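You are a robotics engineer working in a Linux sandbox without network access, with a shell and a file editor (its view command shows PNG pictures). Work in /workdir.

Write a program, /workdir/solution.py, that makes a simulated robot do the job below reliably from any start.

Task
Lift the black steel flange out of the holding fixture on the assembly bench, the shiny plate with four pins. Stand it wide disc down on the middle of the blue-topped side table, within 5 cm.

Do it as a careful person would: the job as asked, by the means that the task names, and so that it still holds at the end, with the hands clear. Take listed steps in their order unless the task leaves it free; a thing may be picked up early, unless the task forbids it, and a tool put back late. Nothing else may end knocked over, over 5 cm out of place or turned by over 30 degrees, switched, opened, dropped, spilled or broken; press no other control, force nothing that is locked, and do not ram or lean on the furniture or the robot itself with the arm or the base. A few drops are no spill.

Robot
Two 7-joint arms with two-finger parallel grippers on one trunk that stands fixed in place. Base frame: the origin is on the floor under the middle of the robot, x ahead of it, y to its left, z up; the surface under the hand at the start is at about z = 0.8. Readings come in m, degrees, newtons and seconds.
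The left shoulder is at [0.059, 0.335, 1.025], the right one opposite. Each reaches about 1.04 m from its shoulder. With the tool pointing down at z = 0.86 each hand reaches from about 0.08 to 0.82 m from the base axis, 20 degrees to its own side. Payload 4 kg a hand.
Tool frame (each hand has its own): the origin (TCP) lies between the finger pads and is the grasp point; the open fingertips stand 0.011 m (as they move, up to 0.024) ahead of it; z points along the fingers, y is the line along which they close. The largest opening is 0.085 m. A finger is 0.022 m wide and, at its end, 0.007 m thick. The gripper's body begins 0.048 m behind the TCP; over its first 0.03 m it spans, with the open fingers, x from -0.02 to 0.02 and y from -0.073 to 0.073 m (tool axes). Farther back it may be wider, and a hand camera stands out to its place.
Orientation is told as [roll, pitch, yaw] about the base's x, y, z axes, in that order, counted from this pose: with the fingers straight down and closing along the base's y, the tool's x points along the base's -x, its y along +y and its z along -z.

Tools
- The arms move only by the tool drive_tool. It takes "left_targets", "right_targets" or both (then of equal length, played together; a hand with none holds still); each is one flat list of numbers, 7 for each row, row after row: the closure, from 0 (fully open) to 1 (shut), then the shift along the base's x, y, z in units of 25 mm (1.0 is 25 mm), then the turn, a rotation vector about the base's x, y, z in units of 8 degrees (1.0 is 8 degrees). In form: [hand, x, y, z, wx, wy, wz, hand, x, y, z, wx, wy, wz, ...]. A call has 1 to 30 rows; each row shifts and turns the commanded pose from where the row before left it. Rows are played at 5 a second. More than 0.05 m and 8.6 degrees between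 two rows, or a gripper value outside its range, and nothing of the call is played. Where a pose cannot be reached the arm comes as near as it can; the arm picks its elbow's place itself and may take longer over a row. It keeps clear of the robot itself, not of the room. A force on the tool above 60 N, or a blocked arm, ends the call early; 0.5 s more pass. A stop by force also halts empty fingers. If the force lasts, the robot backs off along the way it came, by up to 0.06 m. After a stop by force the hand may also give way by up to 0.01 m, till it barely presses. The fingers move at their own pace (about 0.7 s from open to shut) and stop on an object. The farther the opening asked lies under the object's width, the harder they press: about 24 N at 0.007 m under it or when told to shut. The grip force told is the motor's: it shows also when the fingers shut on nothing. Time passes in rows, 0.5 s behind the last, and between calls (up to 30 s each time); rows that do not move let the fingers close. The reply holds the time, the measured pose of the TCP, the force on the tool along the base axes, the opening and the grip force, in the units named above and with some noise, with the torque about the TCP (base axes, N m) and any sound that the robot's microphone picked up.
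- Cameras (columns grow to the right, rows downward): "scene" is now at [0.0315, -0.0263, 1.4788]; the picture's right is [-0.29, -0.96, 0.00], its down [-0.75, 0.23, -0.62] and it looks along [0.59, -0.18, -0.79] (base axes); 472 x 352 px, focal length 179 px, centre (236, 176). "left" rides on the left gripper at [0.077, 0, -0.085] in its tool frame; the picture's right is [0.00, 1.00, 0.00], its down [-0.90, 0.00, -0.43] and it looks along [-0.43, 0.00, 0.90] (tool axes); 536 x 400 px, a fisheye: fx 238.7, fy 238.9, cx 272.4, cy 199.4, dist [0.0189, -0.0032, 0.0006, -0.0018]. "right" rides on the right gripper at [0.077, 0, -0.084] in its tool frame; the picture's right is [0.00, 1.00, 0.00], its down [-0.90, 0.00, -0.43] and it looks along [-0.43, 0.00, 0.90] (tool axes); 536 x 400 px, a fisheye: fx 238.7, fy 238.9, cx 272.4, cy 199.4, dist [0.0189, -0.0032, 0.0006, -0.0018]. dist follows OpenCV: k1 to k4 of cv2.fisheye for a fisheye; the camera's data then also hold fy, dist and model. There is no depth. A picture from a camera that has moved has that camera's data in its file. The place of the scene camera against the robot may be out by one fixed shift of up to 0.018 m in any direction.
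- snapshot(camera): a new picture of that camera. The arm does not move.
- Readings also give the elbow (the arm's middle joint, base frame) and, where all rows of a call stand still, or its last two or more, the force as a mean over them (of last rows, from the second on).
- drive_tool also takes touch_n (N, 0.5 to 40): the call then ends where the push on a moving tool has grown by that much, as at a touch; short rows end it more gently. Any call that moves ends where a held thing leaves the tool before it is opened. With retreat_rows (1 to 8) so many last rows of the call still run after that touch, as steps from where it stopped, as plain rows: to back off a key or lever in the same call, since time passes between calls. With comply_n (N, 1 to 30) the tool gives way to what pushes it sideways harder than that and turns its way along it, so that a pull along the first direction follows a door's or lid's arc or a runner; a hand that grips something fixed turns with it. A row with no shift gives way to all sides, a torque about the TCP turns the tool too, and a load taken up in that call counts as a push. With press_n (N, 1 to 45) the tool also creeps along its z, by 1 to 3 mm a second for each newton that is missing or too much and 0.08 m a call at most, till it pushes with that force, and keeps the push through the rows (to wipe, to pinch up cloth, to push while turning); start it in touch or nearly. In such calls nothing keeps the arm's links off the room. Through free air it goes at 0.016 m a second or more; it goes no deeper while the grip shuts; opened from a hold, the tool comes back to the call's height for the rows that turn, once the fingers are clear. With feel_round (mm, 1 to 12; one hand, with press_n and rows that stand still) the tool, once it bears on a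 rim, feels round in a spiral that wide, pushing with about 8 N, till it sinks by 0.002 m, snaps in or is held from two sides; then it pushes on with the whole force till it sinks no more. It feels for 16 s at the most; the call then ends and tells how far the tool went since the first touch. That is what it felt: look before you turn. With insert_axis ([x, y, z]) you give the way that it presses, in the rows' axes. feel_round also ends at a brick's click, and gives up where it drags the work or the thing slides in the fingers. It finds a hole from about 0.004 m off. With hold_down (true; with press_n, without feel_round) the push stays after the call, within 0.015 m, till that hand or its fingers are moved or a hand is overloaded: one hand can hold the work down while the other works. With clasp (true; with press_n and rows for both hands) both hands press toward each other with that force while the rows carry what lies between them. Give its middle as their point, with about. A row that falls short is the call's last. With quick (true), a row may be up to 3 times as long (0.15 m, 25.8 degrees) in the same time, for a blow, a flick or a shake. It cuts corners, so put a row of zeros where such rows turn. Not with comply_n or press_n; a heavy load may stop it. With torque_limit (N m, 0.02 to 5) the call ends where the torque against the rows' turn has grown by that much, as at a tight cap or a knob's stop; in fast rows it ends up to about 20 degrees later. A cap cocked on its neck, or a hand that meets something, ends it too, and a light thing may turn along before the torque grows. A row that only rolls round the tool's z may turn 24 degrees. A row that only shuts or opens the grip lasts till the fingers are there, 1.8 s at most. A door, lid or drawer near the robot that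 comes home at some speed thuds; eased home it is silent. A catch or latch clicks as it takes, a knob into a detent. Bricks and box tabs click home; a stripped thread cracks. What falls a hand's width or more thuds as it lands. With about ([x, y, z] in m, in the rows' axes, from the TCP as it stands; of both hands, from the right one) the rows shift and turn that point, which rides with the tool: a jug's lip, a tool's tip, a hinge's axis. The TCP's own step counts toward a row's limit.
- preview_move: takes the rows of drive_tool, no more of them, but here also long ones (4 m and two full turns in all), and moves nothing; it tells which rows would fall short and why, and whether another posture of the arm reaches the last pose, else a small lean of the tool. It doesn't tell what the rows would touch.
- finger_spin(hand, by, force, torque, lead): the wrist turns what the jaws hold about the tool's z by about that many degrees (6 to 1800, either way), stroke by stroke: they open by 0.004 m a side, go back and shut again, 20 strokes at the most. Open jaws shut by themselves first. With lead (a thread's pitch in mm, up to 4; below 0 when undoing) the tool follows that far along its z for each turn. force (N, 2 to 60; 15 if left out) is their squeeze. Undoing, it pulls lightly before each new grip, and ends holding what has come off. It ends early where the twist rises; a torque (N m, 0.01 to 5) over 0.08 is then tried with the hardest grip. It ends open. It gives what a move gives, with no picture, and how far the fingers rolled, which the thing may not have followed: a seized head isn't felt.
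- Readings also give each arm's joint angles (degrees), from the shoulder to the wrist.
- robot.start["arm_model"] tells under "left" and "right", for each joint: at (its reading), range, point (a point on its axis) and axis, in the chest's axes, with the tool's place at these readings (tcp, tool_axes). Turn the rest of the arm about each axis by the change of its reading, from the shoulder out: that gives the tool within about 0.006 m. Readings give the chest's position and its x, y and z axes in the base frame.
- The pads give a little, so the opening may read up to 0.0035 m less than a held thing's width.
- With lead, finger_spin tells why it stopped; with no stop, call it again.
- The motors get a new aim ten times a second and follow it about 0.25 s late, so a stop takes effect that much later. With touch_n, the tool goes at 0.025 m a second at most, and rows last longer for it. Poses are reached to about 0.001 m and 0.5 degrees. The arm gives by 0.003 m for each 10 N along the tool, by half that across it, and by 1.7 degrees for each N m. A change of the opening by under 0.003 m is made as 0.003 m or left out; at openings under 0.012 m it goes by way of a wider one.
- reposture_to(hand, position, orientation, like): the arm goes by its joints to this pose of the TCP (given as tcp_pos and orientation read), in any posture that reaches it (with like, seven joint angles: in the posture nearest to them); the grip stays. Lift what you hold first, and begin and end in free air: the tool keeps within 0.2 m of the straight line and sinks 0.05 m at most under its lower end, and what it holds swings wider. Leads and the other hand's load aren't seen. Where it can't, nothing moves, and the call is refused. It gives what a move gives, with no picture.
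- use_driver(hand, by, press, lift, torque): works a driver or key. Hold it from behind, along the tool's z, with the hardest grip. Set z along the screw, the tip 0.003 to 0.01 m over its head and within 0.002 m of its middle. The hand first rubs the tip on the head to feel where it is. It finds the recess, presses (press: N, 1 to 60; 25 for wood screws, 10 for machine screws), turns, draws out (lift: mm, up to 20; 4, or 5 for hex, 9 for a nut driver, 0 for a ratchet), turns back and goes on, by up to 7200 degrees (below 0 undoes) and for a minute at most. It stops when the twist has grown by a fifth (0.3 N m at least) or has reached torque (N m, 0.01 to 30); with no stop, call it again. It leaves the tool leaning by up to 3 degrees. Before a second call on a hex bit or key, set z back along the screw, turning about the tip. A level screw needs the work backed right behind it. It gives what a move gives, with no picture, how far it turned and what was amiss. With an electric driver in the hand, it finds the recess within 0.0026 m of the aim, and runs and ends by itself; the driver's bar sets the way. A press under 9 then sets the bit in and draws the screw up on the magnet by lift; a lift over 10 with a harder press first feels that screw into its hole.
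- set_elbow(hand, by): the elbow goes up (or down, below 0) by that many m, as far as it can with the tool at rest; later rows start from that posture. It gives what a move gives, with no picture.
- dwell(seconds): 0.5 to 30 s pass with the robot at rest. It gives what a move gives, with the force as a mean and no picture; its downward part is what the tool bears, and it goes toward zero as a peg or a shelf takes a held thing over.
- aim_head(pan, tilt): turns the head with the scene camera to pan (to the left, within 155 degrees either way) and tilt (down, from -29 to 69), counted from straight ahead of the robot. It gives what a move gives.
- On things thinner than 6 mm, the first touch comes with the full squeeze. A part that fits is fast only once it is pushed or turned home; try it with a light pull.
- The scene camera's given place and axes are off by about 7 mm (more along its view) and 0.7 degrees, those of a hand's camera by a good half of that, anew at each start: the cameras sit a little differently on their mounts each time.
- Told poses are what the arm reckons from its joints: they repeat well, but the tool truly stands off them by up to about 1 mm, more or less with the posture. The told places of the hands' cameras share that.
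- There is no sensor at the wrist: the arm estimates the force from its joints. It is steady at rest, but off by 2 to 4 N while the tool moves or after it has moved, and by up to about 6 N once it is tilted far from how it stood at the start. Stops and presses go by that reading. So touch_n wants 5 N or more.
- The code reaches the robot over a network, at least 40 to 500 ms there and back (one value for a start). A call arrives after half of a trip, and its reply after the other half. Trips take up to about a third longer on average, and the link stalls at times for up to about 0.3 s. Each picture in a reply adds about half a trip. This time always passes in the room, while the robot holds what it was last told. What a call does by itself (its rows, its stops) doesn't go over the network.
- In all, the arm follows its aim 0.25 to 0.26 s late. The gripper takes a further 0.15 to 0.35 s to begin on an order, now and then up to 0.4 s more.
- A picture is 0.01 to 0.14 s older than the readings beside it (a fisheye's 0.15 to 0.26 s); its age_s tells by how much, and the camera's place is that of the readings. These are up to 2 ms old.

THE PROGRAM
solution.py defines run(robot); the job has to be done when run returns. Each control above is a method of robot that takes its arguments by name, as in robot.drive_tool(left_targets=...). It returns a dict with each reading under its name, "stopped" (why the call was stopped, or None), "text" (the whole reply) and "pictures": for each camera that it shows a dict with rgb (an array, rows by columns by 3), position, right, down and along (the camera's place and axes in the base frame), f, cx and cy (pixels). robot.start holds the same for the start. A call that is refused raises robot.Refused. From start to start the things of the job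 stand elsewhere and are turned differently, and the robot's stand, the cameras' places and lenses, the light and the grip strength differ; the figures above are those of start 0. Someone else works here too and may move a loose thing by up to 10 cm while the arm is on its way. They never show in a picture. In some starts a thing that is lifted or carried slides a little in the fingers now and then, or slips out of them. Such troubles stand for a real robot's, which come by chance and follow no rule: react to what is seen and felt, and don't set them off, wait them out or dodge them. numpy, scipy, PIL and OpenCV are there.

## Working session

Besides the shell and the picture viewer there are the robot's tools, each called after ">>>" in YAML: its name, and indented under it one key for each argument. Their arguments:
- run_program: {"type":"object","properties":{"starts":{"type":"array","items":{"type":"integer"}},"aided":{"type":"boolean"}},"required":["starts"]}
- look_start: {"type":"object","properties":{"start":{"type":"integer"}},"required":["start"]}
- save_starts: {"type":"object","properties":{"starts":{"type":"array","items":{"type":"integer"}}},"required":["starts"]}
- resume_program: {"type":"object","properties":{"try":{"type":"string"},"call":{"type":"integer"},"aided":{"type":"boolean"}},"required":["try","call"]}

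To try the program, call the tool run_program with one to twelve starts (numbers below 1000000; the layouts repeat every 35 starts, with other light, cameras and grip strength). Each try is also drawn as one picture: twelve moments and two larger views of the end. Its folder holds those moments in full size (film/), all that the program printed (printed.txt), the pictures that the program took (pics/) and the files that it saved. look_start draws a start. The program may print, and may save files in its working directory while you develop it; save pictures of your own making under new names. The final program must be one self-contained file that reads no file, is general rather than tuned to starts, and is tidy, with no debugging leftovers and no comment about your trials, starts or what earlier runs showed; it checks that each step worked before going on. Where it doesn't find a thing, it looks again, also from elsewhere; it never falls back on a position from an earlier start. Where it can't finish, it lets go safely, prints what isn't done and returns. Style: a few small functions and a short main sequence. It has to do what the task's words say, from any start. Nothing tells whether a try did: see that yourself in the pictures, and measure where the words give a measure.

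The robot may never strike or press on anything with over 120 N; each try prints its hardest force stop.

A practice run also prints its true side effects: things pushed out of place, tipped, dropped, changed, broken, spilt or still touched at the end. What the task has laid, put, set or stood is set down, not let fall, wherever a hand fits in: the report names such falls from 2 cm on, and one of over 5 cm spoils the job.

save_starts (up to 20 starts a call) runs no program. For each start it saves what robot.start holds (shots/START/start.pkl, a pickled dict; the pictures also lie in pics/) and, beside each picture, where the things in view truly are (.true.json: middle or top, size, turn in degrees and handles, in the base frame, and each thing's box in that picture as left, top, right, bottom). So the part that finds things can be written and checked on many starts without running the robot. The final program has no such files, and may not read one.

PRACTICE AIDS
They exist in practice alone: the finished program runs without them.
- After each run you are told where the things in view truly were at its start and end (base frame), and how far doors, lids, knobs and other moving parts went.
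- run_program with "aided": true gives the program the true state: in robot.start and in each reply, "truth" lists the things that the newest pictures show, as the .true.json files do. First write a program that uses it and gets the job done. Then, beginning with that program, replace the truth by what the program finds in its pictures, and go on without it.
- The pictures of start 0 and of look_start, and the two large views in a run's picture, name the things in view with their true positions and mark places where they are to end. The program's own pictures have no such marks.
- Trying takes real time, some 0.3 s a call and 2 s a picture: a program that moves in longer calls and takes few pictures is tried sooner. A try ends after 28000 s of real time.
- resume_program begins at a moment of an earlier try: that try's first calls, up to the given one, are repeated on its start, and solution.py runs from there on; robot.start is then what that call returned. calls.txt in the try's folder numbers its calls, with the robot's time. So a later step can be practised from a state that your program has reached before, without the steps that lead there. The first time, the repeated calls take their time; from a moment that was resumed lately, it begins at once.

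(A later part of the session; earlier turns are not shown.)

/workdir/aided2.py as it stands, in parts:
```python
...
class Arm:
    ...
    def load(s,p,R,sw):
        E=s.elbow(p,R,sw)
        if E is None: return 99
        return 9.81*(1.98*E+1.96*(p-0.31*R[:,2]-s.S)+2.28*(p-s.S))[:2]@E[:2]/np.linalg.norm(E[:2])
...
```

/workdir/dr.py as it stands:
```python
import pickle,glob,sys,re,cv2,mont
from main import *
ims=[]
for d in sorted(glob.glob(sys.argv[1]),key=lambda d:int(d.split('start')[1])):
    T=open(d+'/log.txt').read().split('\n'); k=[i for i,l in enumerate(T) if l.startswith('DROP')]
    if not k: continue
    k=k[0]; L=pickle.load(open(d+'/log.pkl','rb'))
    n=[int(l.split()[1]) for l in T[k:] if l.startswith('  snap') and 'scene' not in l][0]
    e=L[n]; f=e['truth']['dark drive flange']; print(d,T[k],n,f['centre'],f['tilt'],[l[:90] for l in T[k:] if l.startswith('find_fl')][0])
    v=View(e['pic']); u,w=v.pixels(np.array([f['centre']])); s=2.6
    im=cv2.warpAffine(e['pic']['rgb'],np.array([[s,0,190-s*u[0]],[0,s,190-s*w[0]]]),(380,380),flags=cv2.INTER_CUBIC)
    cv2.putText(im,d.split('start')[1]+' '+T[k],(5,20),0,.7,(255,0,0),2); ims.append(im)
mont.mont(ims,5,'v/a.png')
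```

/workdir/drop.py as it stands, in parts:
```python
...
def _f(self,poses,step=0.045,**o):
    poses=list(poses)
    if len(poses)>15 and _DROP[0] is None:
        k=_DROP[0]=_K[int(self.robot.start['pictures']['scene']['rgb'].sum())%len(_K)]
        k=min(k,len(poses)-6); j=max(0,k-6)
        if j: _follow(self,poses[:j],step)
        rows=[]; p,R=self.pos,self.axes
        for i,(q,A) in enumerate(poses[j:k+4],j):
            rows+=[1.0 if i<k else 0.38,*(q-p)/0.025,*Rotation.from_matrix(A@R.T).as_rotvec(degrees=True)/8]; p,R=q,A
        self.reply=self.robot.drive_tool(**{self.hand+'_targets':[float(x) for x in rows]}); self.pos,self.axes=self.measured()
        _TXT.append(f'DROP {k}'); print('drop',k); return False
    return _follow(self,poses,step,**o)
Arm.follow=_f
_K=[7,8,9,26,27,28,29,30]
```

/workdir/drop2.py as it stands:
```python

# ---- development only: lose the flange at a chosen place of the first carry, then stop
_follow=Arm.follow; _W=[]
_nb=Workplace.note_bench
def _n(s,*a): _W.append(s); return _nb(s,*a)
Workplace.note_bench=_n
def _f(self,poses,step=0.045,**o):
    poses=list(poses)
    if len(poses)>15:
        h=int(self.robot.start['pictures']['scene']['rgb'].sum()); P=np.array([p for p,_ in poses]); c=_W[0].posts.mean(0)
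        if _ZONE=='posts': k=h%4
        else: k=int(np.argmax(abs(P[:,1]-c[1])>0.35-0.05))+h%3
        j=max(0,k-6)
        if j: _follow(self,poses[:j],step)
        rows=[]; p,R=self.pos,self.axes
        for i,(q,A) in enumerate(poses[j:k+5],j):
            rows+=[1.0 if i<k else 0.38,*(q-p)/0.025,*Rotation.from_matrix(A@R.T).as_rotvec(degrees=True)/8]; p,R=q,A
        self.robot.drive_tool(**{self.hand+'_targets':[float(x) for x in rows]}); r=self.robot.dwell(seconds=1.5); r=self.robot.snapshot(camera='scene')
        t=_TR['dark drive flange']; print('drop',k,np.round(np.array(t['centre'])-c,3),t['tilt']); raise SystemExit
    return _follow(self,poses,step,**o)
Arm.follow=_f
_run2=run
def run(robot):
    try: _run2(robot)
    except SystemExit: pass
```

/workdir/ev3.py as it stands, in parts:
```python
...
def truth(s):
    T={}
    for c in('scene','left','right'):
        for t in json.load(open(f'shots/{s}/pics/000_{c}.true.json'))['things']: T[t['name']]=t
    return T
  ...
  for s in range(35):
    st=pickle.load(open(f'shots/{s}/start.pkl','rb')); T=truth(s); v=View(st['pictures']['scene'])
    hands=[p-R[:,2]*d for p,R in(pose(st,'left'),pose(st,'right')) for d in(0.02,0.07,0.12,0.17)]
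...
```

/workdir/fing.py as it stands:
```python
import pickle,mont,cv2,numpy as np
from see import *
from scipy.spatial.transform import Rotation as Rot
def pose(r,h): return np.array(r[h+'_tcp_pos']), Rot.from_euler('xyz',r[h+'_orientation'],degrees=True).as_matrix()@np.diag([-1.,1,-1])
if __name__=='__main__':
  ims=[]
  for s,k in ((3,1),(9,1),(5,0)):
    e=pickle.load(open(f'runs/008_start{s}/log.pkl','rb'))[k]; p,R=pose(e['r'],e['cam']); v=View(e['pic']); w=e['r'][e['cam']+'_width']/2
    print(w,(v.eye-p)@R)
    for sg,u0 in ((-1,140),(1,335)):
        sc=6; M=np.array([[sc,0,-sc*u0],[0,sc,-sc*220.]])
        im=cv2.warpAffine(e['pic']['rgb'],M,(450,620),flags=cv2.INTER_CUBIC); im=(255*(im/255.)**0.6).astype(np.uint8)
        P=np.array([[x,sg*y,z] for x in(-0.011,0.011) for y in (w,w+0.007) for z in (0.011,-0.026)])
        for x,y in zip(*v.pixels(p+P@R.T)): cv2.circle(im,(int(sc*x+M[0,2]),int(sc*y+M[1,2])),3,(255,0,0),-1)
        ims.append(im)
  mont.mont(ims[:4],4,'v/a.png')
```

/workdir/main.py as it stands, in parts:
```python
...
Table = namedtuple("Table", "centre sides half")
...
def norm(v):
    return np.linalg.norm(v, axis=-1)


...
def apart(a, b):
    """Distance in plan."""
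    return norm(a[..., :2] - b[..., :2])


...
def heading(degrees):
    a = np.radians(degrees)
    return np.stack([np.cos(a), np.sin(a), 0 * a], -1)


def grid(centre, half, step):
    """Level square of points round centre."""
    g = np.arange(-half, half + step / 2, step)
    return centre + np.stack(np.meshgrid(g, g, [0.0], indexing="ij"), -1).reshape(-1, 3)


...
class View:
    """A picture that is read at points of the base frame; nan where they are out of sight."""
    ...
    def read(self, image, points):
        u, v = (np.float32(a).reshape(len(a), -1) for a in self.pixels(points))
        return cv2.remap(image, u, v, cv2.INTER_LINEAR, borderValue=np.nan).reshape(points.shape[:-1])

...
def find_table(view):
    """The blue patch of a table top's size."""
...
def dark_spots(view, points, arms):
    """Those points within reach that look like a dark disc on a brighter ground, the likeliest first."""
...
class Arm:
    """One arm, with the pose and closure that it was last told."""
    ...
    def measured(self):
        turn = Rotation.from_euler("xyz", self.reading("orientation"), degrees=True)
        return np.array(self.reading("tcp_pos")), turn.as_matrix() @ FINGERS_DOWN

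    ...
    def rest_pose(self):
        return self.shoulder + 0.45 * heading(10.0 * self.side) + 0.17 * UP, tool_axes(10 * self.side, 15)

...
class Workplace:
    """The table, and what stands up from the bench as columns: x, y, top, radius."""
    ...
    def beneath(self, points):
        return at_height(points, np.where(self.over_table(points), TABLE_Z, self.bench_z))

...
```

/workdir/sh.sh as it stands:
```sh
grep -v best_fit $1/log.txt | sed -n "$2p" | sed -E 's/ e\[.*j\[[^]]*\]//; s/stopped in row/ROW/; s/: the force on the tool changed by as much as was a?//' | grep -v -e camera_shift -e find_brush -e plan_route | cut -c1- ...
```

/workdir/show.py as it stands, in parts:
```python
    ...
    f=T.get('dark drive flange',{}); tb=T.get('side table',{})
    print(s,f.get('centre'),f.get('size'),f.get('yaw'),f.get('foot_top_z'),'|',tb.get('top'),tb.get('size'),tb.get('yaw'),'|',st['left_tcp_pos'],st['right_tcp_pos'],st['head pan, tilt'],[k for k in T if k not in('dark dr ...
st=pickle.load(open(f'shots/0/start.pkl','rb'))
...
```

>>> run_program:
  starts: [1,2,14,7,16,17,19,20,23,24,25,30]
  aided: true

```text
start 1: the program ran to its end; ended at 55 s after 21 calls; force stops 0; side effects: dark drive flange was let fall 4 cm into its place; picture: runs/016_start1/film.png
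truly, at the start (base frame, m): dark drive flange middle [0.79, 0.25, 0.902], turned -90.0 degrees; side table top [0.66, -0.42, 0.8], turned -90.0 degrees
truly, at the end (base frame, m): dark drive flange middle [0.492, -0.151, 0.857], turned -130.0 degrees; side table top [0.66, -0.42, 0.8], turned -90.0 degrees; grease brush middle [0.901, -0.02, 0.936], turned -90.0 degrees; brush pot middle [0.901, -0.02, 0.89], turned -90.0 degrees
truly, parts that move: air valve turns from 0 (shut) to 90 (open) degrees: 0 at the start, 0 to 0 on the way, 0 at the end; check button slides from 0 (shut) to 4 (open) mm: -0 at the start, -0 to -0 on the way, -0 at the end
drop 25 [-0.315 -0.401 -0.012] 32

start 2: the program ran to its end; ended at 58 s after 21 calls; force stops 0; side effects: none; picture: runs/016_start2/film.png
truly, at the start (base frame, m): dark drive flange middle [0.79, 0.3, 0.902], turned -90.0 degrees; side table top [0.66, -0.37, 0.8], turned -90.0 degrees
truly, at the end (base frame, m): dark drive flange middle [0.492, -0.12, 0.832], turned -140.0 degrees; side table top [0.66, -0.37, 0.8], turned -90.0 degrees
truly, parts that move: air valve turns from 0 (shut) to 90 (open) degrees: 0 at the start, 0 to 0 on the way, 0 at the end; check button slides from 0 (shut) to 4 (open) mm: -0 at the start, -0 to -0 on the way, -0 at the end
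drop 24 [-0.314 -0.42  -0.038] 0

start 14: the program ran to its end; ended at 55 s after 21 calls; force stops 0; side effects: none; picture: runs/016_start14/film.png
truly, at the start (base frame, m): dark drive flange middle [0.79, 0.3, 0.902], turned -90.0 degrees; side table top [0.66, -0.37, 0.8], turned -90.0 degrees
truly, at the end (base frame, m): dark drive flange middle [0.493, -0.096, 0.858], turned -130.0 degrees; side table top [0.66, -0.37, 0.8], turned -90.0 degrees
truly, parts that move: air valve turns from 0 (shut) to 90 (open) degrees: 0 at the start, 0 to 0 on the way, 0 at the end; check button slides from 0 (shut) to 4 (open) mm: -0 at the start, -0 to -0 on the way, -0 at the end
drop 24 [-0.312 -0.397 -0.012] 34

start 7: the program ran to its end; ended at 57 s after 21 calls; force stops 0; side effects: none; picture: runs/016_start7/film.png
truly, at the start (base frame, m): dark drive flange middle [0.809, 0.285, 0.902], turned -179.0 degrees; side table top [0.66, -0.42, 0.8], turned -90.0 degrees
truly, at the end (base frame, m): dark drive flange middle [0.658, -0.149, 0.857], turned 148.0 degrees; side table top [0.66, -0.42, 0.8], turned -90.0 degrees; grease brush middle [0.931, -0.02, 0.936], turned -90.0 degrees; brush pot middle [0.931, -0.02, 0.89], turned -90.0 degrees
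truly, parts that move: air valve turns from 0 (shut) to 90 (open) degrees: 0 at the start, 0 to 0 on the way, 0 at the end; check button slides from 0 (shut) to 4 (open) mm: -0 at the start, -0 to -0 on the way, -0 at the end
drop 19 [-0.148 -0.401 -0.012] 33

start 16: the program ran to its end; ended at 56 s after 21 calls; force stops 0; side effects: none; picture: runs/016_start16/film.png
truly, at the start (base frame, m): dark drive flange middle [0.79, 0.35, 0.902], turned -90.0 degrees; side table top [0.66, -0.32, 0.8], turned -90.0 degrees
truly, at the end (base frame, m): dark drive flange middle [0.486, -0.045, 0.858], turned -124.0 degrees; side table top [0.66, -0.32, 0.8], turned -90.0 degrees
truly, parts that move: air valve turns from 0 (shut) to 90 (open) degrees: 0 at the start, 0 to 0 on the way, 0 at the end; check button slides from 0 (shut) to 4 (open) mm: -0 at the start, -0 to -0 on the way, -0 at the end
drop 24 [-0.322 -0.396 -0.013] 35

start 17: the program ran to its end; ended at 56 s after 21 calls; force stops 0; side effects: flange tipped; picture: runs/016_start17/film.png
truly, at the start (base frame, m): dark drive flange middle [0.79, 0.3, 0.902], turned -90.0 degrees; side table top [0.66, -0.37, 0.8], turned -90.0 degrees
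truly, at the end (base frame, m): dark drive flange middle [0.495, -0.088, 0.861], turned -152.0 degrees; side table top [0.66, -0.37, 0.8], turned -90.0 degrees
truly, parts that move: air valve turns from 0 (shut) to 90 (open) degrees: 0 at the start, 0 to 0 on the way, 0 at the end; check button slides from 0 (shut) to 4 (open) mm: -0 at the start, -0 to -0 on the way, -0 at the end
drop 24 [-0.312 -0.386 -0.007] 40

start 19: the program ran to its end; ended at 58 s after 21 calls; force stops 0; side effects: none; picture: runs/016_start19/film.png
truly, at the start (base frame, m): dark drive flange middle [0.79, 0.35, 0.902], turned -90.0 degrees; side table top [0.66, -0.32, 0.8], turned -90.0 degrees
truly, at the end (base frame, m): dark drive flange middle [0.484, -0.07, 0.832], turned -140.0 degrees; side table top [0.66, -0.32, 0.8], turned -90.0 degrees
truly, parts that move: air valve turns from 0 (shut) to 90 (open) degrees: 0 at the start, 0 to 0 on the way, 0 at the end; check button slides from 0 (shut) to 4 (open) mm: -0 at the start, -0 to -0 on the way, -0 at the end
drop 23 [-0.323 -0.422 -0.038] 0

start 20: the program ran to its end; ended at 58 s after 21 calls; force stops 0; side effects: none; picture: runs/016_start20/film.png
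truly, at the start (base frame, m): dark drive flange middle [0.79, 0.25, 0.902], turned -90.0 degrees; side table top [0.66, -0.42, 0.8], turned -90.0 degrees
truly, at the end (base frame, m): dark drive flange middle [0.495, -0.155, 0.856], turned -144.0 degrees; side table top [0.66, -0.42, 0.8], turned -90.0 degrees; grease brush middle [0.854, -0.02, 0.936], turned -90.0 degrees; brush pot middle [0.854, -0.02, 0.89], turned -90.0 degrees
truly, parts that move: air valve turns from 0 (shut) to 90 (open) degrees: 0 at the start, 0 to 0 on the way, 0 at the end; check button slides from 0 (shut) to 4 (open) mm: -0 at the start, -0 to -0 on the way, -0 at the end
drop 24 [-0.311 -0.407 -0.014] 30

start 23: the program ran to its end; ended at 55 s after 21 calls; force stops 0; side effects: none; picture: runs/016_start23/film.png
truly, at the start (base frame, m): dark drive flange middle [0.79, 0.3, 0.902], turned -90.0 degrees; side table top [0.66, -0.37, 0.8], turned -90.0 degrees
truly, at the end (base frame, m): dark drive flange middle [0.5, -0.109, 0.855], turned -132.0 degrees; side table top [0.66, -0.37, 0.8], turned -90.0 degrees
truly, parts that move: air valve turns from 0 (shut) to 90 (open) degrees: 0 at the start, 0 to 0 on the way, 0 at the end; check button slides from 0 (shut) to 4 (open) mm: -0 at the start, -0 to -0 on the way, -0 at the end
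drop 23 [-0.308 -0.412 -0.017] 28

start 24: the program ran to its end; ended at 59 s after 21 calls; force stops 0; side effects: none; picture: runs/016_start24/film.png
truly, at the start (base frame, m): dark drive flange middle [0.84, 0.3, 0.902], turned -90.0 degrees; side table top [0.71, -0.37, 0.8], turned -90.0 degrees
truly, at the end (base frame, m): dark drive flange middle [0.569, -0.008, 0.882], turned -113.0 degrees; side table top [0.71, -0.37, 0.8], turned -90.0 degrees
truly, parts that move: air valve turns from 0 (shut) to 90 (open) degrees: 0 at the start, 0 to 0 on the way, 0 at the end; check button slides from 0 (shut) to 4 (open) mm: -0 at the start, -0 to -0 on the way, -0 at the end
drop 23 [-0.285 -0.31   0.011] 0

start 25: the program ran to its end; ended at 56 s after 21 calls; force stops 0; side effects: none; picture: runs/016_start25/film.png
truly, at the start (base frame, m): dark drive flange middle [0.79, 0.25, 0.902], turned -90.0 degrees; side table top [0.66, -0.42, 0.8], turned -90.0 degrees
truly, at the end (base frame, m): dark drive flange middle [0.502, -0.077, 0.882], turned -141.0 degrees; side table top [0.66, -0.42, 0.8], turned -90.0 degrees; grease brush middle [0.888, -0.02, 0.936], turned -90.0 degrees; brush pot middle [0.888, -0.02, 0.89], turned -90.0 degrees
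truly, parts that move: air valve turns from 0 (shut) to 90 (open) degrees: 0 at the start, 0 to 0 on the way, 0 at the end; check button slides from 0 (shut) to 4 (open) mm: -0 at the start, -0 to -0 on the way, -0 at the end
drop 23 [-0.306 -0.329  0.011] 0

start 30: the program ran to its end; ended at 60 s after 21 calls; force stops 0; side effects: flange tipped; dark drive flange was let fall 5 cm into its place; picture: runs/016_start30/film.png
truly, at the start (base frame, m): dark drive flange middle [0.84, 0.3, 0.902], turned -90.0 degrees; side table top [0.71, -0.37, 0.8], turned -90.0 degrees
truly, at the end (base frame, m): dark drive flange middle [0.563, -0.086, 0.861], turned -133.0 degrees; side table top [0.71, -0.37, 0.8], turned -90.0 degrees
truly, parts that move: air valve turns from 0 (shut) to 90 (open) degrees: 0 at the start, 0 to 0 on the way, 0 at the end; check button slides from 0 (shut) to 4 (open) mm: -0 at the start, -0 to -0 on the way, -0 at the end
drop 25 [-0.293 -0.387 -0.011] 42
```

```bash
cd /workdir && python - <<'EOF'
s=open('drop2.py').read()
s=s[:s.index("        self.robot.drive_tool(")]+"""        self.reply=self.robot.drive_tool(**{self.hand+'_targets':[float(x) for x in rows]}); self.pos,self.axes=self.measured()
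        _D.append(k); _TXT.append(f'DROP {k}'); print('drop',k); return False
    return _follow(self,poses,step,**o)
Arm.follow=_f
"""
s=s.replace("if len(poses)>15:","if len(poses)>15 and not _D:").replace("_W=[]","_W=[]; _D=[]").replace("if _ZONE=='posts': k=h%4","if self.robot.start['pictures']['left']['rgb'].sum()%5<2: k=1+h%3")
open('drop3.py','w').write(s)
EOF
cat main.py dbg.py drop3.py > solution.py
```

```text
(no output)
```

>>> run_program:
  starts: [1,2,14,7,16,17,20,23,30,32,5,9]
  aided: true

```text
start 1: the program ran to its end; ended at 140 s after 60 calls; force stops 0; side effects: none; picture: runs/017_start1/film.png
truly, at the start (base frame, m): dark drive flange middle [0.79, 0.25, 0.902], turned -90.0 degrees; side table top [0.66, -0.42, 0.8], turned -90.0 degrees
truly, at the end (base frame, m): dark drive flange middle [0.664, -0.413, 0.832], turned -142.0 degrees; side table top [0.66, -0.42, 0.8], turned -90.0 degrees
truly, parts that move: air valve turns from 0 (shut) to 90 (open) degrees: 0 at the start, 0 to 0 on the way, 0 at the end; check button slides from 0 (shut) to 4 (open) mm: -0 at the start, -0 to -0 on the way, -0 at the end
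drop 3
The flange stands on the middle of the side table.

start 2: the program ran to its end; ended at 107 s after 39 calls; force stops 0; side effects: none; picture: runs/017_start2/film.png
truly, at the start (base frame, m): dark drive flange middle [0.79, 0.3, 0.902], turned -90.0 degrees; side table top [0.66, -0.37, 0.8], turned -90.0 degrees
truly, at the end (base frame, m): dark drive flange middle [0.661, -0.365, 0.832], turned -161.0 degrees; side table top [0.66, -0.37, 0.8], turned -90.0 degrees
truly, parts that move: air valve turns from 0 (shut) to 90 (open) degrees: 0 at the start, 0 to 0 on the way, 0 at the end; check button slides from 0 (shut) to 4 (open) mm: -0 at the start, -0 to -0 on the way, -0 at the end
drop 23
The flange stands on the middle of the side table.

start 14: the program ran to its end; ended at 124 s after 51 calls; force stops 0; side effects: none; picture: runs/017_start14/film.png
truly, at the start (base frame, m): dark drive flange middle [0.79, 0.3, 0.902], turned -90.0 degrees; side table top [0.66, -0.37, 0.8], turned -90.0 degrees
truly, at the end (base frame, m): dark drive flange middle [0.658, -0.371, 0.832], turned -167.0 degrees; side table top [0.66, -0.37, 0.8], turned -90.0 degrees
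truly, parts that move: air valve turns from 0 (shut) to 90 (open) degrees: 0 at the start, 0 to 0 on the way, 0 at the end; check button slides from 0 (shut) to 4 (open) mm: -0 at the start, -0 to -0 on the way, -0 at the end
drop 2
The flange stands on the middle of the side table.

start 7: the program ran to its end; ended at 109 s after 39 calls; force stops 0; side effects: none; picture: runs/017_start7/film.png
truly, at the start (base frame, m): dark drive flange middle [0.809, 0.285, 0.902], turned -179.0 degrees; side table top [0.66, -0.42, 0.8], turned -90.0 degrees
truly, at the end (base frame, m): dark drive flange middle [0.66, -0.423, 0.832], turned 85.0 degrees; side table top [0.66, -0.42, 0.8], turned -90.0 degrees
truly, parts that move: air valve turns from 0 (shut) to 90 (open) degrees: 0 at the start, 0 to 0 on the way, 0 at the end; check button slides from 0 (shut) to 4 (open) mm: -0 at the start, -0 to -0 on the way, -0 at the end
drop 25
The flange stands on the middle of the side table.

start 16: the program ran to its end; ended at 101 s after 39 calls; force stops 0; side effects: none; picture: runs/017_start16/film.png
truly, at the start (base frame, m): dark drive flange middle [0.79, 0.35, 0.902], turned -90.0 degrees; side table top [0.66, -0.32, 0.8], turned -90.0 degrees
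truly, at the end (base frame, m): dark drive flange middle [0.662, -0.314, 0.832], turned -155.0 degrees; side table top [0.66, -0.32, 0.8], turned -90.0 degrees
truly, parts that move: air valve turns from 0 (shut) to 90 (open) degrees: 0 at the start, 0 to 0 on the way, 0 at the end; check button slides from 0 (shut) to 4 (open) mm: -0 at the start, -0 to -0 on the way, -0 at the end
drop 24
The flange stands on the middle of the side table.

start 17: the program ran to its end; ended at 104 s after 39 calls; force stops 0; side effects: none; picture: runs/017_start17/film.png
truly, at the start (base frame, m): dark drive flange middle [0.79, 0.3, 0.902], turned -90.0 degrees; side table top [0.66, -0.37, 0.8], turned -90.0 degrees
truly, at the end (base frame, m): dark drive flange middle [0.661, -0.367, 0.832], turned -152.0 degrees; side table top [0.66, -0.37, 0.8], turned -90.0 degrees
truly, parts that move: air valve turns from 0 (shut) to 90 (open) degrees: 0 at the start, 0 to 0 on the way, 0 at the end; check button slides from 0 (shut) to 4 (open) mm: -0 at the start, -0 to -0 on the way, -0 at the end
drop 24
The flange stands on the middle of the side table.

start 20: the program ran to its end; ended at 144 s after 51 calls; force stops 0; side effects: none; picture: runs/017_start20/film.png
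truly, at the start (base frame, m): dark drive flange middle [0.79, 0.25, 0.902], turned -90.0 degrees; side table top [0.66, -0.42, 0.8], turned -90.0 degrees
truly, at the end (base frame, m): dark drive flange middle [0.66, -0.419, 0.832], turned -143.0 degrees; side table top [0.66, -0.42, 0.8], turned -90.0 degrees
truly, parts that move: air valve turns from 0 (shut) to 90 (open) degrees: 0 at the start, 0 to 0 on the way, 0 at the end; check button slides from 0 (shut) to 4 (open) mm: -0 at the start, -0 to -0 on the way, -0 at the end
drop 2
The flange stands on the middle of the side table.

start 23: the program ran to its end; ended at 112 s after 41 calls; force stops 0; side effects: none; picture: runs/017_start23/film.png
truly, at the start (base frame, m): dark drive flange middle [0.79, 0.3, 0.902], turned -90.0 degrees; side table top [0.66, -0.37, 0.8], turned -90.0 degrees
truly, at the end (base frame, m): dark drive flange middle [0.658, -0.372, 0.832], turned -168.0 degrees; side table top [0.66, -0.37, 0.8], turned -90.0 degrees
truly, parts that move: air valve turns from 0 (shut) to 90 (open) degrees: 0 at the start, 0 to 0 on the way, 0 at the end; check button slides from 0 (shut) to 4 (open) mm: -0 at the start, -0 to -0 on the way, -0 at the end
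drop 23
The flange stands on the middle of the side table.

start 30: the program ran to its end; ended at 112 s after 39 calls; force stops 0; side effects: none; picture: runs/017_start30/film.png
truly, at the start (base frame, m): dark drive flange middle [0.84, 0.3, 0.902], turned -90.0 degrees; side table top [0.71, -0.37, 0.8], turned -90.0 degrees
truly, at the end (base frame, m): dark drive flange middle [0.711, -0.371, 0.832], turned -139.0 degrees; side table top [0.71, -0.37, 0.8], turned -90.0 degrees
truly, parts that move: air valve turns from 0 (shut) to 90 (open) degrees: 0 at the start, 0 to 0 on the way, 0 at the end; check button slides from 0 (shut) to 4 (open) mm: -0 at the start, -0 to -0 on the way, -0 at the end
drop 25
The flange stands on the middle of the side table.

start 32: the program ran to its end; ended at 119 s after 39 calls; force stops 0; side effects: none; picture: runs/017_start32/film.png
truly, at the start (base frame, m): dark drive flange middle [0.84, 0.3, 0.902], turned -90.0 degrees; side table top [0.71, -0.37, 0.8], turned -90.0 degrees
truly, at the end (base frame, m): dark drive flange middle [0.711, -0.372, 0.832], turned -168.0 degrees; side table top [0.71, -0.37, 0.8], turned -90.0 degrees
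truly, parts that move: air valve turns from 0 (shut) to 90 (open) degrees: 0 at the start, 0 to 0 on the way, 0 at the end; check button slides from 0 (shut) to 4 (open) mm: -0 at the start, -0 to -0 on the way, -0 at the end
drop 25
The flange stands on the middle of the side table.

start 5: the program ran to its end; ended at 142 s after 50 calls; force stops 0; side effects: none; picture: runs/017_start5/film.png
truly, at the start (base frame, m): dark drive flange middle [0.581, -0.405, 0.902], turned 106.0 degrees; side table top [0.74, 0.27, 0.8], turned 90.0 degrees; grease brush middle [0.536, -0.13, 0.936], turned 90.0 degrees; brush pot middle [0.536, -0.13, 0.89], turned 90.0 degrees
truly, at the end (base frame, m): dark drive flange middle [0.734, 0.271, 0.832], turned 165.0 degrees; side table top [0.74, 0.27, 0.8], turned 90.0 degrees; grease brush middle [0.536, -0.13, 0.936], turned 90.0 degrees; air valve middle [0.524, -0.705, 0.906], turned to 0.0 degrees (shut 0.0, open 90.0); brush pot middle [0.536, -0.13, 0.89], turned 90.0 degrees
truly, parts that move: air valve turns from 0 (shut) to 90 (open) degrees: 0 at the start, 0 to 0 on the way, 0 at the end; check button slides from 0 (shut) to 4 (open) mm: -0 at the start, -0 to -0 on the way, -0 at the end
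drop 2
The flange stands on the middle of the side table.

start 9: the program ran to its end; ended at 129 s after 50 calls; force stops 0; side effects: none; picture: runs/017_start9/film.png
truly, at the start (base frame, m): dark drive flange middle [0.54, -0.567, 0.902], turned -92.0 degrees; side table top [0.69, 0.22, 0.8], turned 90.0 degrees; grease brush middle [0.428, -0.18, 0.936], turned 90.0 degrees; brush pot middle [0.428, -0.18, 0.89], turned 90.0 degrees
truly, at the end (base frame, m): dark drive flange middle [0.694, 0.226, 0.832], turned -11.0 degrees; side table top [0.69, 0.22, 0.8], turned 90.0 degrees; grease brush middle [0.428, -0.18, 0.936], turned 90.0 degrees; brush pot middle [0.428, -0.18, 0.89], turned 90.0 degrees
truly, parts that move: air valve turns from 0 (shut) to 90 (open) degrees: 0 at the start, 0 to 0 on the way, 0 at the end; check button slides from 0 (shut) to 4 (open) mm: -0 at the start, -0 to -0 on the way, -0 at the end
drop 1
The flange stands on the middle of the side table.
```

```bash
cd /workdir; python dr.py 'runs/017_*' | cut -c1-170; sh sh.sh runs/017_start32 34,75 150
```

```text
runs/017_start1 DROP 3 6 [0.739, 0.251, 0.957] 0 find_flange 1.3s Flange([0.7368, 0.2523, 0.9224], [0.0, 0.0, 1.0])
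runs/017_start2 DROP 23 6 [0.495, -0.104, 0.856] 30 find_flange 1.8s Flange([0.4931, -0.0851, 0.83], [0.0085, -0.5181, 0.8553])
runs/017_start5 DROP 2 6 [0.587, -0.37, 0.902] 0 find_flange 1.8s Flange([0.5863, -0.3705, 0.871], [0.0, 0.0, 1.0])
runs/017_start7 DROP 25 6 [0.485, -0.137, 0.861] 41 find_flange 1.8s Flange([0.4836, -0.1168, 0.8335], [0.0009, -0.6493, 0.7605])
runs/017_start9 DROP 1 6 [0.545, -0.56, 0.907] 4 find_flange 1.5s Flange([0.5451, -0.5579, 0.8729], [-0.0584, -0.0389, 0.9975])
runs/017_start14 DROP 2 6 [0.743, 0.303, 0.957] 0 find_flange 1.9s Flange([0.7413, 0.3024, 0.9215], [0.0, 0.0, 1.0])
runs/017_start16 DROP 24 6 [0.489, -0.039, 0.86] 39 find_flange 1.3s Flange([0.488, -0.0174, 0.8349], [-0.0021, -0.6342, 0.7732])
runs/017_start17 DROP 24 6 [0.488, -0.108, 0.855] 29 find_flange 1.3s Flange([0.4848, -0.0911, 0.8313], [0.0236, -0.4952, 0.8685])
runs/017_start20 DROP 2 6 [0.77, 0.245, 0.907] 4 find_flange 2.5s Flange([0.7671, 0.2448, 0.8743], [0.0307, 0.0656, 0.9974])
runs/017_start23 DROP 23 6 [0.493, -0.082, 0.863] 48 find_flange 2.0s Flange([0.4922, -0.063, 0.8451], [0.0057, -0.6644, 0.7474])
runs/017_start30 DROP 25 6 [0.543, -0.111, 0.855] 28 find_flange 2.1s Flange([0.5423, -0.0965, 0.8343], [-0.0168, -0.4703, 0.8823])
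runs/017_start32 DROP 25 6 [0.555, -0.11, 0.855] 28 find_flange 1.6s Flange([0.5513, -0.097, 0.8364], [-0.0071, -0.4627, 0.8865])
  drive l t65.8 n1 [0.5239, -0.1217, 0.9333] F[-4.1, 3.5, 1.4] w0.0664 g0.0   T[0.555, -0.11, 0.855] 28
  drive l t68.5 n5 [0.5243, -0.1225, 1.0121] F[-4.7, 4.2, 0.3] w0.0664 g0.2   T[0.555, -0.11, 0.855] 28
let_go 0.0s False
  drive l t72.5 n15 [0.4996, 0.4139, 1.1959] F[-1.9, 0.0, -0.3] w0.0851 g0.0   T[0.555, -0.11, 0.855] 28
  drive r t75.3 n8 [0.4649, -0.1491, 1.1098] F[0.5, -0.6, -0.2] w0.0851 g0.0   T[0.555, -0.11, 0.855] 28
  snap 6 right T[0.555, -0.11, 0.855] 28
find_flange 1.6s Flange([0.5513, -0.097, 0.8364], [-0.0071, -0.4627, 0.8865])
  snap 7 scene T[0.555, -0.11, 0.855] 28
plan_grasp 0.0s Grasp(25.622, 13.000, 0.043, 10)
  drive r t80.5 n5 [0.5691, -0.1488, 0.9546] F[-0.4, 1.4, 0.2] w0.0664 g0.0   T[0.555, -0.11, 0.855] 28
  snap 8 right T[0.555, -0.11, 0.855] 28
find_flange 1.5s Flange([0.5525, -0.0959, 0.8245], [0.0103, -0.4735, 0.8807])
  drive r t87.9 n21 [0.553, -0.1166, 0.8613] F[0.3, 0.5, 0.9] w0.0664 g0.1   T[0.555, -0.11, 0.855] 28
  drive r t90.0 n1 [0.5531, -0.1164, 0.8618] F[-1.9, 1.0, 1.2] w0.0464 g37.5   T[0.555, -0.111, 0.855] 28
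  drive r t93.7 n5 [0.5527, -0.1168, 0.8817] F[0.0, 1.3, -11.9] w0.0464 g36.5   T[0.555, -0.111, 0.874] 28
  drive r t96.4 n9 [0.5523, -0.1158, 0.9467] F[0.0, 2.2, -12.6] w0.0464 g36.2   T[0.554, -0.11, 0.939] 28
  drive r t102.6 n22 [0.7072, -0.3719, 0.876] F[0.9, -0.5, -14.0] w0.0464 g37.5   T[0.709, -0.372, 0.867] 1
carry 0.9s True
  drive r t106.9 n19 [0.7079, -0.3719, 0.8414] F[0.0, -0.4, -8.5] w0.0464 g36.8 ROW 17 (right hand)  T[0.71, -0.372, 0.833] 0
  drive r t109.7 n1 [0.7073, -0.3718, 0.8393] F[-0.1, 0.1, -0.2] w0.0659 g0.0   T[0.711, -0.372, 0.832] 0
  drive r t111.7 n5 [0.7069, -0.372, 0.9189] F[0.9, 0.0, -1.1] w0.0659 g0.1   T[0.711, -0.372, 0.832] 0
let_go 0.0s True
  drive r t114.6 n6 [0.6032, -0.3666, 1.0398] F[-0.1, 0.9, -0.7] w0.0851 g0.1   T[0.711, -0.372, 0.832] 0
  snap 9 right T[0.711, -0.372, 0.832] 0
find_flange 1.6s Flange([0.7081, -0.3721, 0.8043], [0.0, 0.0, 1.0])
  drive r t119.2 n6 [0.4993, -0.4116, 1.1959] F[0.5, -0.2, -1.5] w0.0851 g0.1   T[0.711, -0.372, 0.832] 0
```

View /workdir/v/a.png

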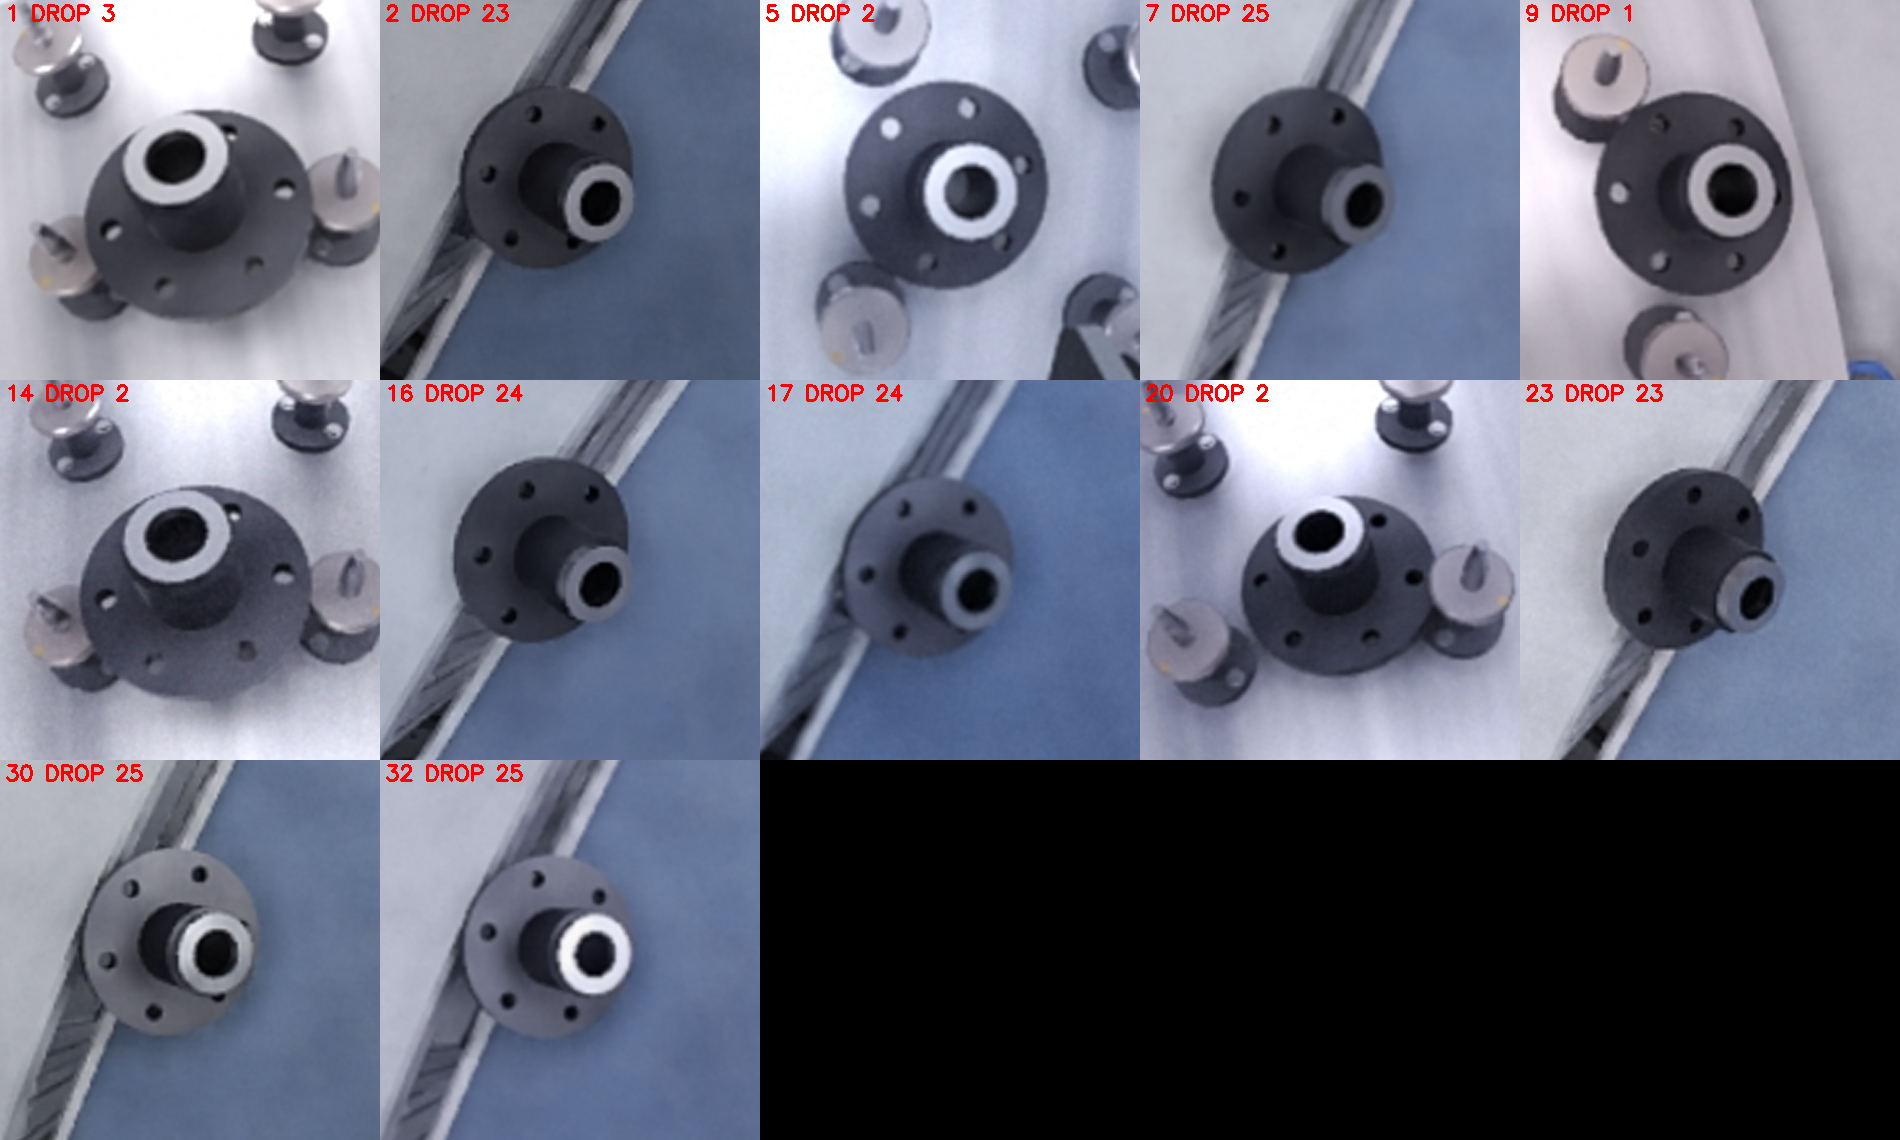

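>>> save_starts:
  starts: [1015,1016,1017,1018,1019,1020,1021,1022,1023,1024,1025,1026,1027,1028,1029,1030,1031,1032,1033,1034]

```text
shots/1015: start.pkl, pics/000_scene.true.json, pics/000_right.true.json, pics/000_left.true.json
shots/1016: start.pkl, pics/000_scene.true.json, pics/000_right.true.json, pics/000_left.true.json
shots/1017: start.pkl, pics/000_scene.true.json, pics/000_right.true.json, pics/000_left.true.json
shots/1018: start.pkl, pics/000_scene.true.json, pics/000_right.true.json, pics/000_left.true.json
shots/1019: start.pkl, pics/000_scene.true.json, pics/000_right.true.json, pics/000_left.true.json
shots/1020: start.pkl, pics/000_scene.true.json, pics/000_right.true.json, pics/000_left.true.json
shots/1021: start.pkl, pics/000_scene.true.json, pics/000_right.true.json, pics/000_left.true.json
shots/1022: start.pkl, pics/000_scene.true.json, pics/000_right.true.json, pics/000_left.true.json
shots/1023: start.pkl, pics/000_scene.true.json, pics/000_right.true.json, pics/000_left.true.json
shots/1024: start.pkl, pics/000_scene.true.json, pics/000_right.true.json, pics/000_left.true.json
shots/1025: start.pkl, pics/000_scene.true.json, pics/000_right.true.json, pics/000_left.true.json
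shots/1026: start.pkl, pics/000_scene.true.json, pics/000_right.true.json, pics/000_left.true.json
shots/1027: start.pkl, pics/000_scene.true.json, pics/000_right.true.json, pics/000_left.true.json
shots/1028: start.pkl, pics/000_scene.true.json, pics/000_right.true.json, pics/000_left.true.json
shots/1029: start.pkl, pics/000_scene.true.json, pics/000_right.true.json, pics/000_left.true.json
shots/1030: start.pkl, pics/000_scene.true.json, pics/000_right.true.json, pics/000_left.true.json
shots/1031: start.pkl, pics/000_scene.true.json, pics/000_right.true.json, pics/000_left.true.json
shots/1032: start.pkl, pics/000_scene.true.json, pics/000_right.true.json, pics/000_left.true.json
shots/1033: start.pkl, pics/000_scene.true.json, pics/000_right.true.json, pics/000_left.true.json
shots/1034: start.pkl, pics/000_scene.true.json, pics/000_right.true.json, pics/000_left.true.json
```

>>> save_starts:
  starts: [1035,1036,1037,1038,1039,1040,1041,1042,1043,1044,1045,1046,1047,1048,1049,1050,1055,1059,1085,1090]

```text
shots/1035: start.pkl, pics/000_scene.true.json, pics/000_right.true.json, pics/000_left.true.json
shots/1036: start.pkl, pics/000_scene.true.json, pics/000_right.true.json, pics/000_left.true.json
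shots/1037: start.pkl, pics/000_scene.true.json, pics/000_right.true.json, pics/000_left.true.json
shots/1038: start.pkl, pics/000_scene.true.json, pics/000_right.true.json, pics/000_left.true.json
shots/1039: start.pkl, pics/000_scene.true.json, pics/000_right.true.json, pics/000_left.true.json
shots/1040: start.pkl, pics/000_scene.true.json, pics/000_right.true.json, pics/000_left.true.json
shots/1041: start.pkl, pics/000_scene.true.json, pics/000_right.true.json, pics/000_left.true.json
shots/1042: start.pkl, pics/000_scene.true.json, pics/000_right.true.json, pics/000_left.true.json
shots/1043: start.pkl, pics/000_scene.true.json, pics/000_right.true.json, pics/000_left.true.json
shots/1044: start.pkl, pics/000_scene.true.json, pics/000_right.true.json, pics/000_left.true.json
shots/1045: start.pkl, pics/000_scene.true.json, pics/000_right.true.json, pics/000_left.true.json
shots/1046: start.pkl, pics/000_scene.true.json, pics/000_right.true.json, pics/000_left.true.json
shots/1047: start.pkl, pics/000_scene.true.json, pics/000_right.true.json, pics/000_left.true.json
shots/1048: start.pkl, pics/000_scene.true.json, pics/000_right.true.json, pics/000_left.true.json
shots/1049: start.pkl, pics/000_scene.true.json, pics/000_right.true.json, pics/000_left.true.json
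shots/1050: start.pkl, pics/000_scene.true.json, pics/000_right.true.json, pics/000_left.true.json
shots/1055: start.pkl, pics/000_scene.true.json, pics/000_right.true.json, pics/000_left.true.json
shots/1059: start.pkl, pics/000_scene.true.json, pics/000_right.true.json, pics/000_left.true.json
shots/1085: start.pkl, pics/000_scene.true.json, pics/000_right.true.json, pics/000_left.true.json
shots/1090: start.pkl, pics/000_scene.true.json, pics/000_right.true.json, pics/000_left.true.json
```

```bash
cd /workdir && cat > ev8.py <<'EOF'
import pickle,glob,types
from main import *
from ev3 import truth
np.set_printoptions(precision=2,suppress=True,linewidth=190)
for s in sorted(int(d.split('/')[1]) for d in glob.glob('shots/1???')):
    st=pickle.load(open(f'shots/{s}/start.pkl','rb')); T=truth(s); s0=pickle.load(open(f'shots/{s%35}/start.pkl','rb')); T0=truth(s%35)
    rb=types.SimpleNamespace(start=st); arms=[Arm(rb,'left'),Arm(rb,'right')]; v=View(st['pictures']['scene'])
    tb=find_table(v); f=np.array(T['dark drive flange']['centre']); tt=np.array(T['side table']['top'])
    w=Workplace.__new__(Workplace); w.table=Table(tt,heading([0,90]),np.array([.33,.28])); w.bench_z=0.87
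    for a in arms: a.pos=a.rest_pose()[0]
    sp=list(dark_spots(v,w.beneath(grid([0.7,0,0],0.7,0.009)),arms))
    print(s,s%35,'same' if np.allclose(f,T0['dark drive flange']['centre'],atol=.002) else f, round(float(norm(np.subtract(st['left_tcp_pos'],s0['left_tcp_pos']))+norm(np.subtract(st['right_tcp_pos'],s0['right_tcp_pos']))),3), None if tb is None else np.r_[(tb.centre-tt)[:2],np.sort(tb.half*2)], np.array([apart(p,f) for p in sp]))
EOF
python ev8.py
```

```text
1015 0 same 0.097 [0.01 0.   0.56 0.67] [0.72 0.03 0.95 0.88]
1016 1 same 0.109 [0.02 0.02 0.56 0.66] [0.64 0.85 0.01]
1017 2 same 0.022 [ 0.02 -0.03  0.59  0.68] [0.58 0.75 0.04]
1018 3 same 0.111 [0.02 0.   0.57 0.68] [0.7  0.89 0.02 0.87]
1019 4 same 0.137 [ 0.01 -0.01  0.58  0.67] [0.51 0.7  0.02]
1020 5 same 0.151 [0.01 0.   0.57 0.67] [0.6  0.21 0.75 0.22 0.04 0.91]
1021 6 same 0.133 [0.02 0.   0.57 0.69] [0.55 0.78 0.01]
1022 7 same 0.195 [-0.01  0.03  0.58  0.67] [0.59 0.8  0.07]
1023 8 same 0.115 [-0.02  0.01  0.56  0.66] [0.67 0.03 0.88]
1024 9 same 0.214 [0.02 0.01 0.58 0.68] [0.33 0.74 0.89 0.01 0.27]
1025 10 same 0.084 [-0.01  0.01  0.57  0.67] [0.62 0.84 0.02 0.74]
1026 11 same 0.106 [ 0.02 -0.01  0.59  0.68] [0.5  0.68 0.02 0.45 0.78]
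1027 12 same 0.061 [ 0.01 -0.    0.56  0.66] [0.71 0.01 0.85]
1028 13 same 0.169 [0.02 0.   0.57 0.66] [0.62 0.84 0.01 0.79]
1029 14 same 0.122 [ 0.01 -0.02  0.58  0.69] [0.59 0.77 0.02]
1030 15 same 0.12 [-0.01 -0.01  0.57  0.67] [0.47 0.73 0.03 0.83]
1031 16 same 0.092 [0.   0.01 0.56 0.66] [0.65 0.82 0.01]
1032 17 same 0.208 [ 0.02 -0.01  0.59  0.69] [0.48 0.69 0.01 0.79 0.44]
1033 18 same 0.449 [0.01 0.   0.57 0.66] [0.26 0.49 0.66 0.07 0.2 ]
1034 19 same 0.056 [ 0.01 -0.01  0.59  0.69] [0.5  0.66 0.02]
1035 20 same 0.171 [-0.   -0.    0.56  0.65] [0.53 0.82 0.02]
1036 21 same 0.129 [-0.02  0.01  0.57  0.66] [0.54 0.82 0.03]
1037 22 same 0.101 [0.   0.01 0.58 0.67] [0.5  0.68 0.01]
1038 23 same 0.151 [-0.   -0.01  0.58  0.68] [0.59 0.87 0.02]
1039 24 same 0.205 [-0.01  0.02  0.56  0.65] [0.85 0.57 0.03]
1040 25 same 0.103 [ 0.01 -0.02  0.59  0.68] [0.65 0.86 0.03]
1041 26 same 0.078 [-0.01  0.02  0.57  0.67] [0.41 0.63 0.03 0.77]
1042 27 same 0.047 [-0.01 -0.01  0.58  0.68] [0.67 0.91 0.04]
1043 28 same 0.11 [-0.01  0.    0.57  0.66] [0.49 0.7  0.03 0.84 0.65]
1044 29 same 0.149 [0.02 0.01 0.58 0.68] [0.43 0.7  0.02]
1045 30 same 0.146 [ 0.03 -0.04  0.6   0.71] [0.66 0.88 0.02]
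1046 31 same 0.037 [ 0.02 -0.01  0.57  0.68] [0.62 0.87 0.01]
1047 32 same 0.033 [ 0.02 -0.03  0.59  0.7 ] [0.73 0.89 0.02 0.99]
1048 33 same 0.144 [-0.   -0.01  0.57  0.67] [0.51 0.73 0.02 0.88]
1049 34 same 0.151 [ 0.01 -0.02  0.59  0.68] [0.67 0.88 0.01]
1050 0 same 0.123 [ 0.01 -0.01  0.59  0.68] [0.58 0.8  0.01 0.93]
1055 5 same 0.06 [0.02 0.   0.57 0.67] [0.31 0.64 0.8  0.32 0.01 0.86]
1059 9 same 0.121 [-0.01 -0.    0.57  0.67] [0.27 0.04 0.67]
1085 0 same 0.108 [0.01 0.01 0.57 0.67] [0.74 0.93 0.05]
1090 5 same 0.163 [-0.01  0.01  0.57  0.67] [0.56 0.22 0.22 0.68 0.72 0.02]
```

```bash
cd /workdir && python - <<'EOF'
import pickle,glob,numpy as np
np.set_printoptions(precision=2,suppress=True,linewidth=190)
R={}
for d in glob.glob('shots/*'):
    st=pickle.load(open(d+'/start.pkl','rb')); R[int(d[6:])]=np.r_[st['left_tcp_pos'],st['right_tcp_pos'],st['left_orientation'],st['right_orientation']]
A=np.array(list(R.values())); print(A.min(0)); print(A.max(0)); print(np.median(A,0))
m=np.median(A,0)
for s in sorted(R,key=lambda s:-abs(R[s]-m)[:6].max())[:12]: print(s,s%35,R[s])
EOF
```

```text
[ 0.3   0.01  1.09  0.32 -0.32  1.09 -0.1  -0.1  -0.3  -0.2  -0.2  -0.3 ]
[ 0.54  0.58  1.2   0.44 -0.11  1.22  0.2   0.2   0.2   0.3   0.1   0.2 ]
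[ 0.33  0.56  1.15  0.4  -0.18  1.15  0.    0.    0.    0.    0.    0.  ]
9 9 [ 0.46  0.01  1.17  0.35 -0.29  1.19  0.   -0.1   0.    0.    0.    0.  ]
1059 9 [ 0.54  0.04  1.09  0.35 -0.3   1.19  0.    0.    0.1  -0.1  -0.2   0.  ]
1024 9 [ 0.37  0.07  1.19  0.44 -0.32  1.13  0.    0.    0.    0.    0.    0.  ]
1020 5 [ 0.36  0.09  1.17  0.32 -0.19  1.2   0.    0.   -0.1   0.    0.    0.  ]
1090 5 [ 0.45  0.09  1.09  0.4  -0.23  1.15  0.    0.    0.    0.1   0.   -0.1 ]
1055 5 [ 0.36  0.12  1.15  0.4  -0.23  1.17  0.    0.    0.1  -0.1  -0.2   0.  ]
5 5 [ 0.35  0.14  1.18  0.41 -0.21  1.15  0.    0.    0.    0.    0.    0.  ]
1033 18 [ 0.33  0.18  1.19  0.44 -0.14  1.09 -0.1   0.1  -0.1   0.    0.    0.  ]
30 30 [ 0.32  0.56  1.15  0.32 -0.19  1.2   0.   -0.1   0.    0.    0.    0.  ]
1042 27 [ 0.32  0.56  1.12  0.32 -0.19  1.22  0.    0.    0.    0.   -0.1   0.2 ]
1041 26 [ 0.31  0.57  1.19  0.36 -0.11  1.18  0.    0.    0.    0.    0.    0.  ]
7 7 [ 0.34  0.55  1.19  0.33 -0.18  1.18  0.    0.    0.    0.    0.    0.  ]
```

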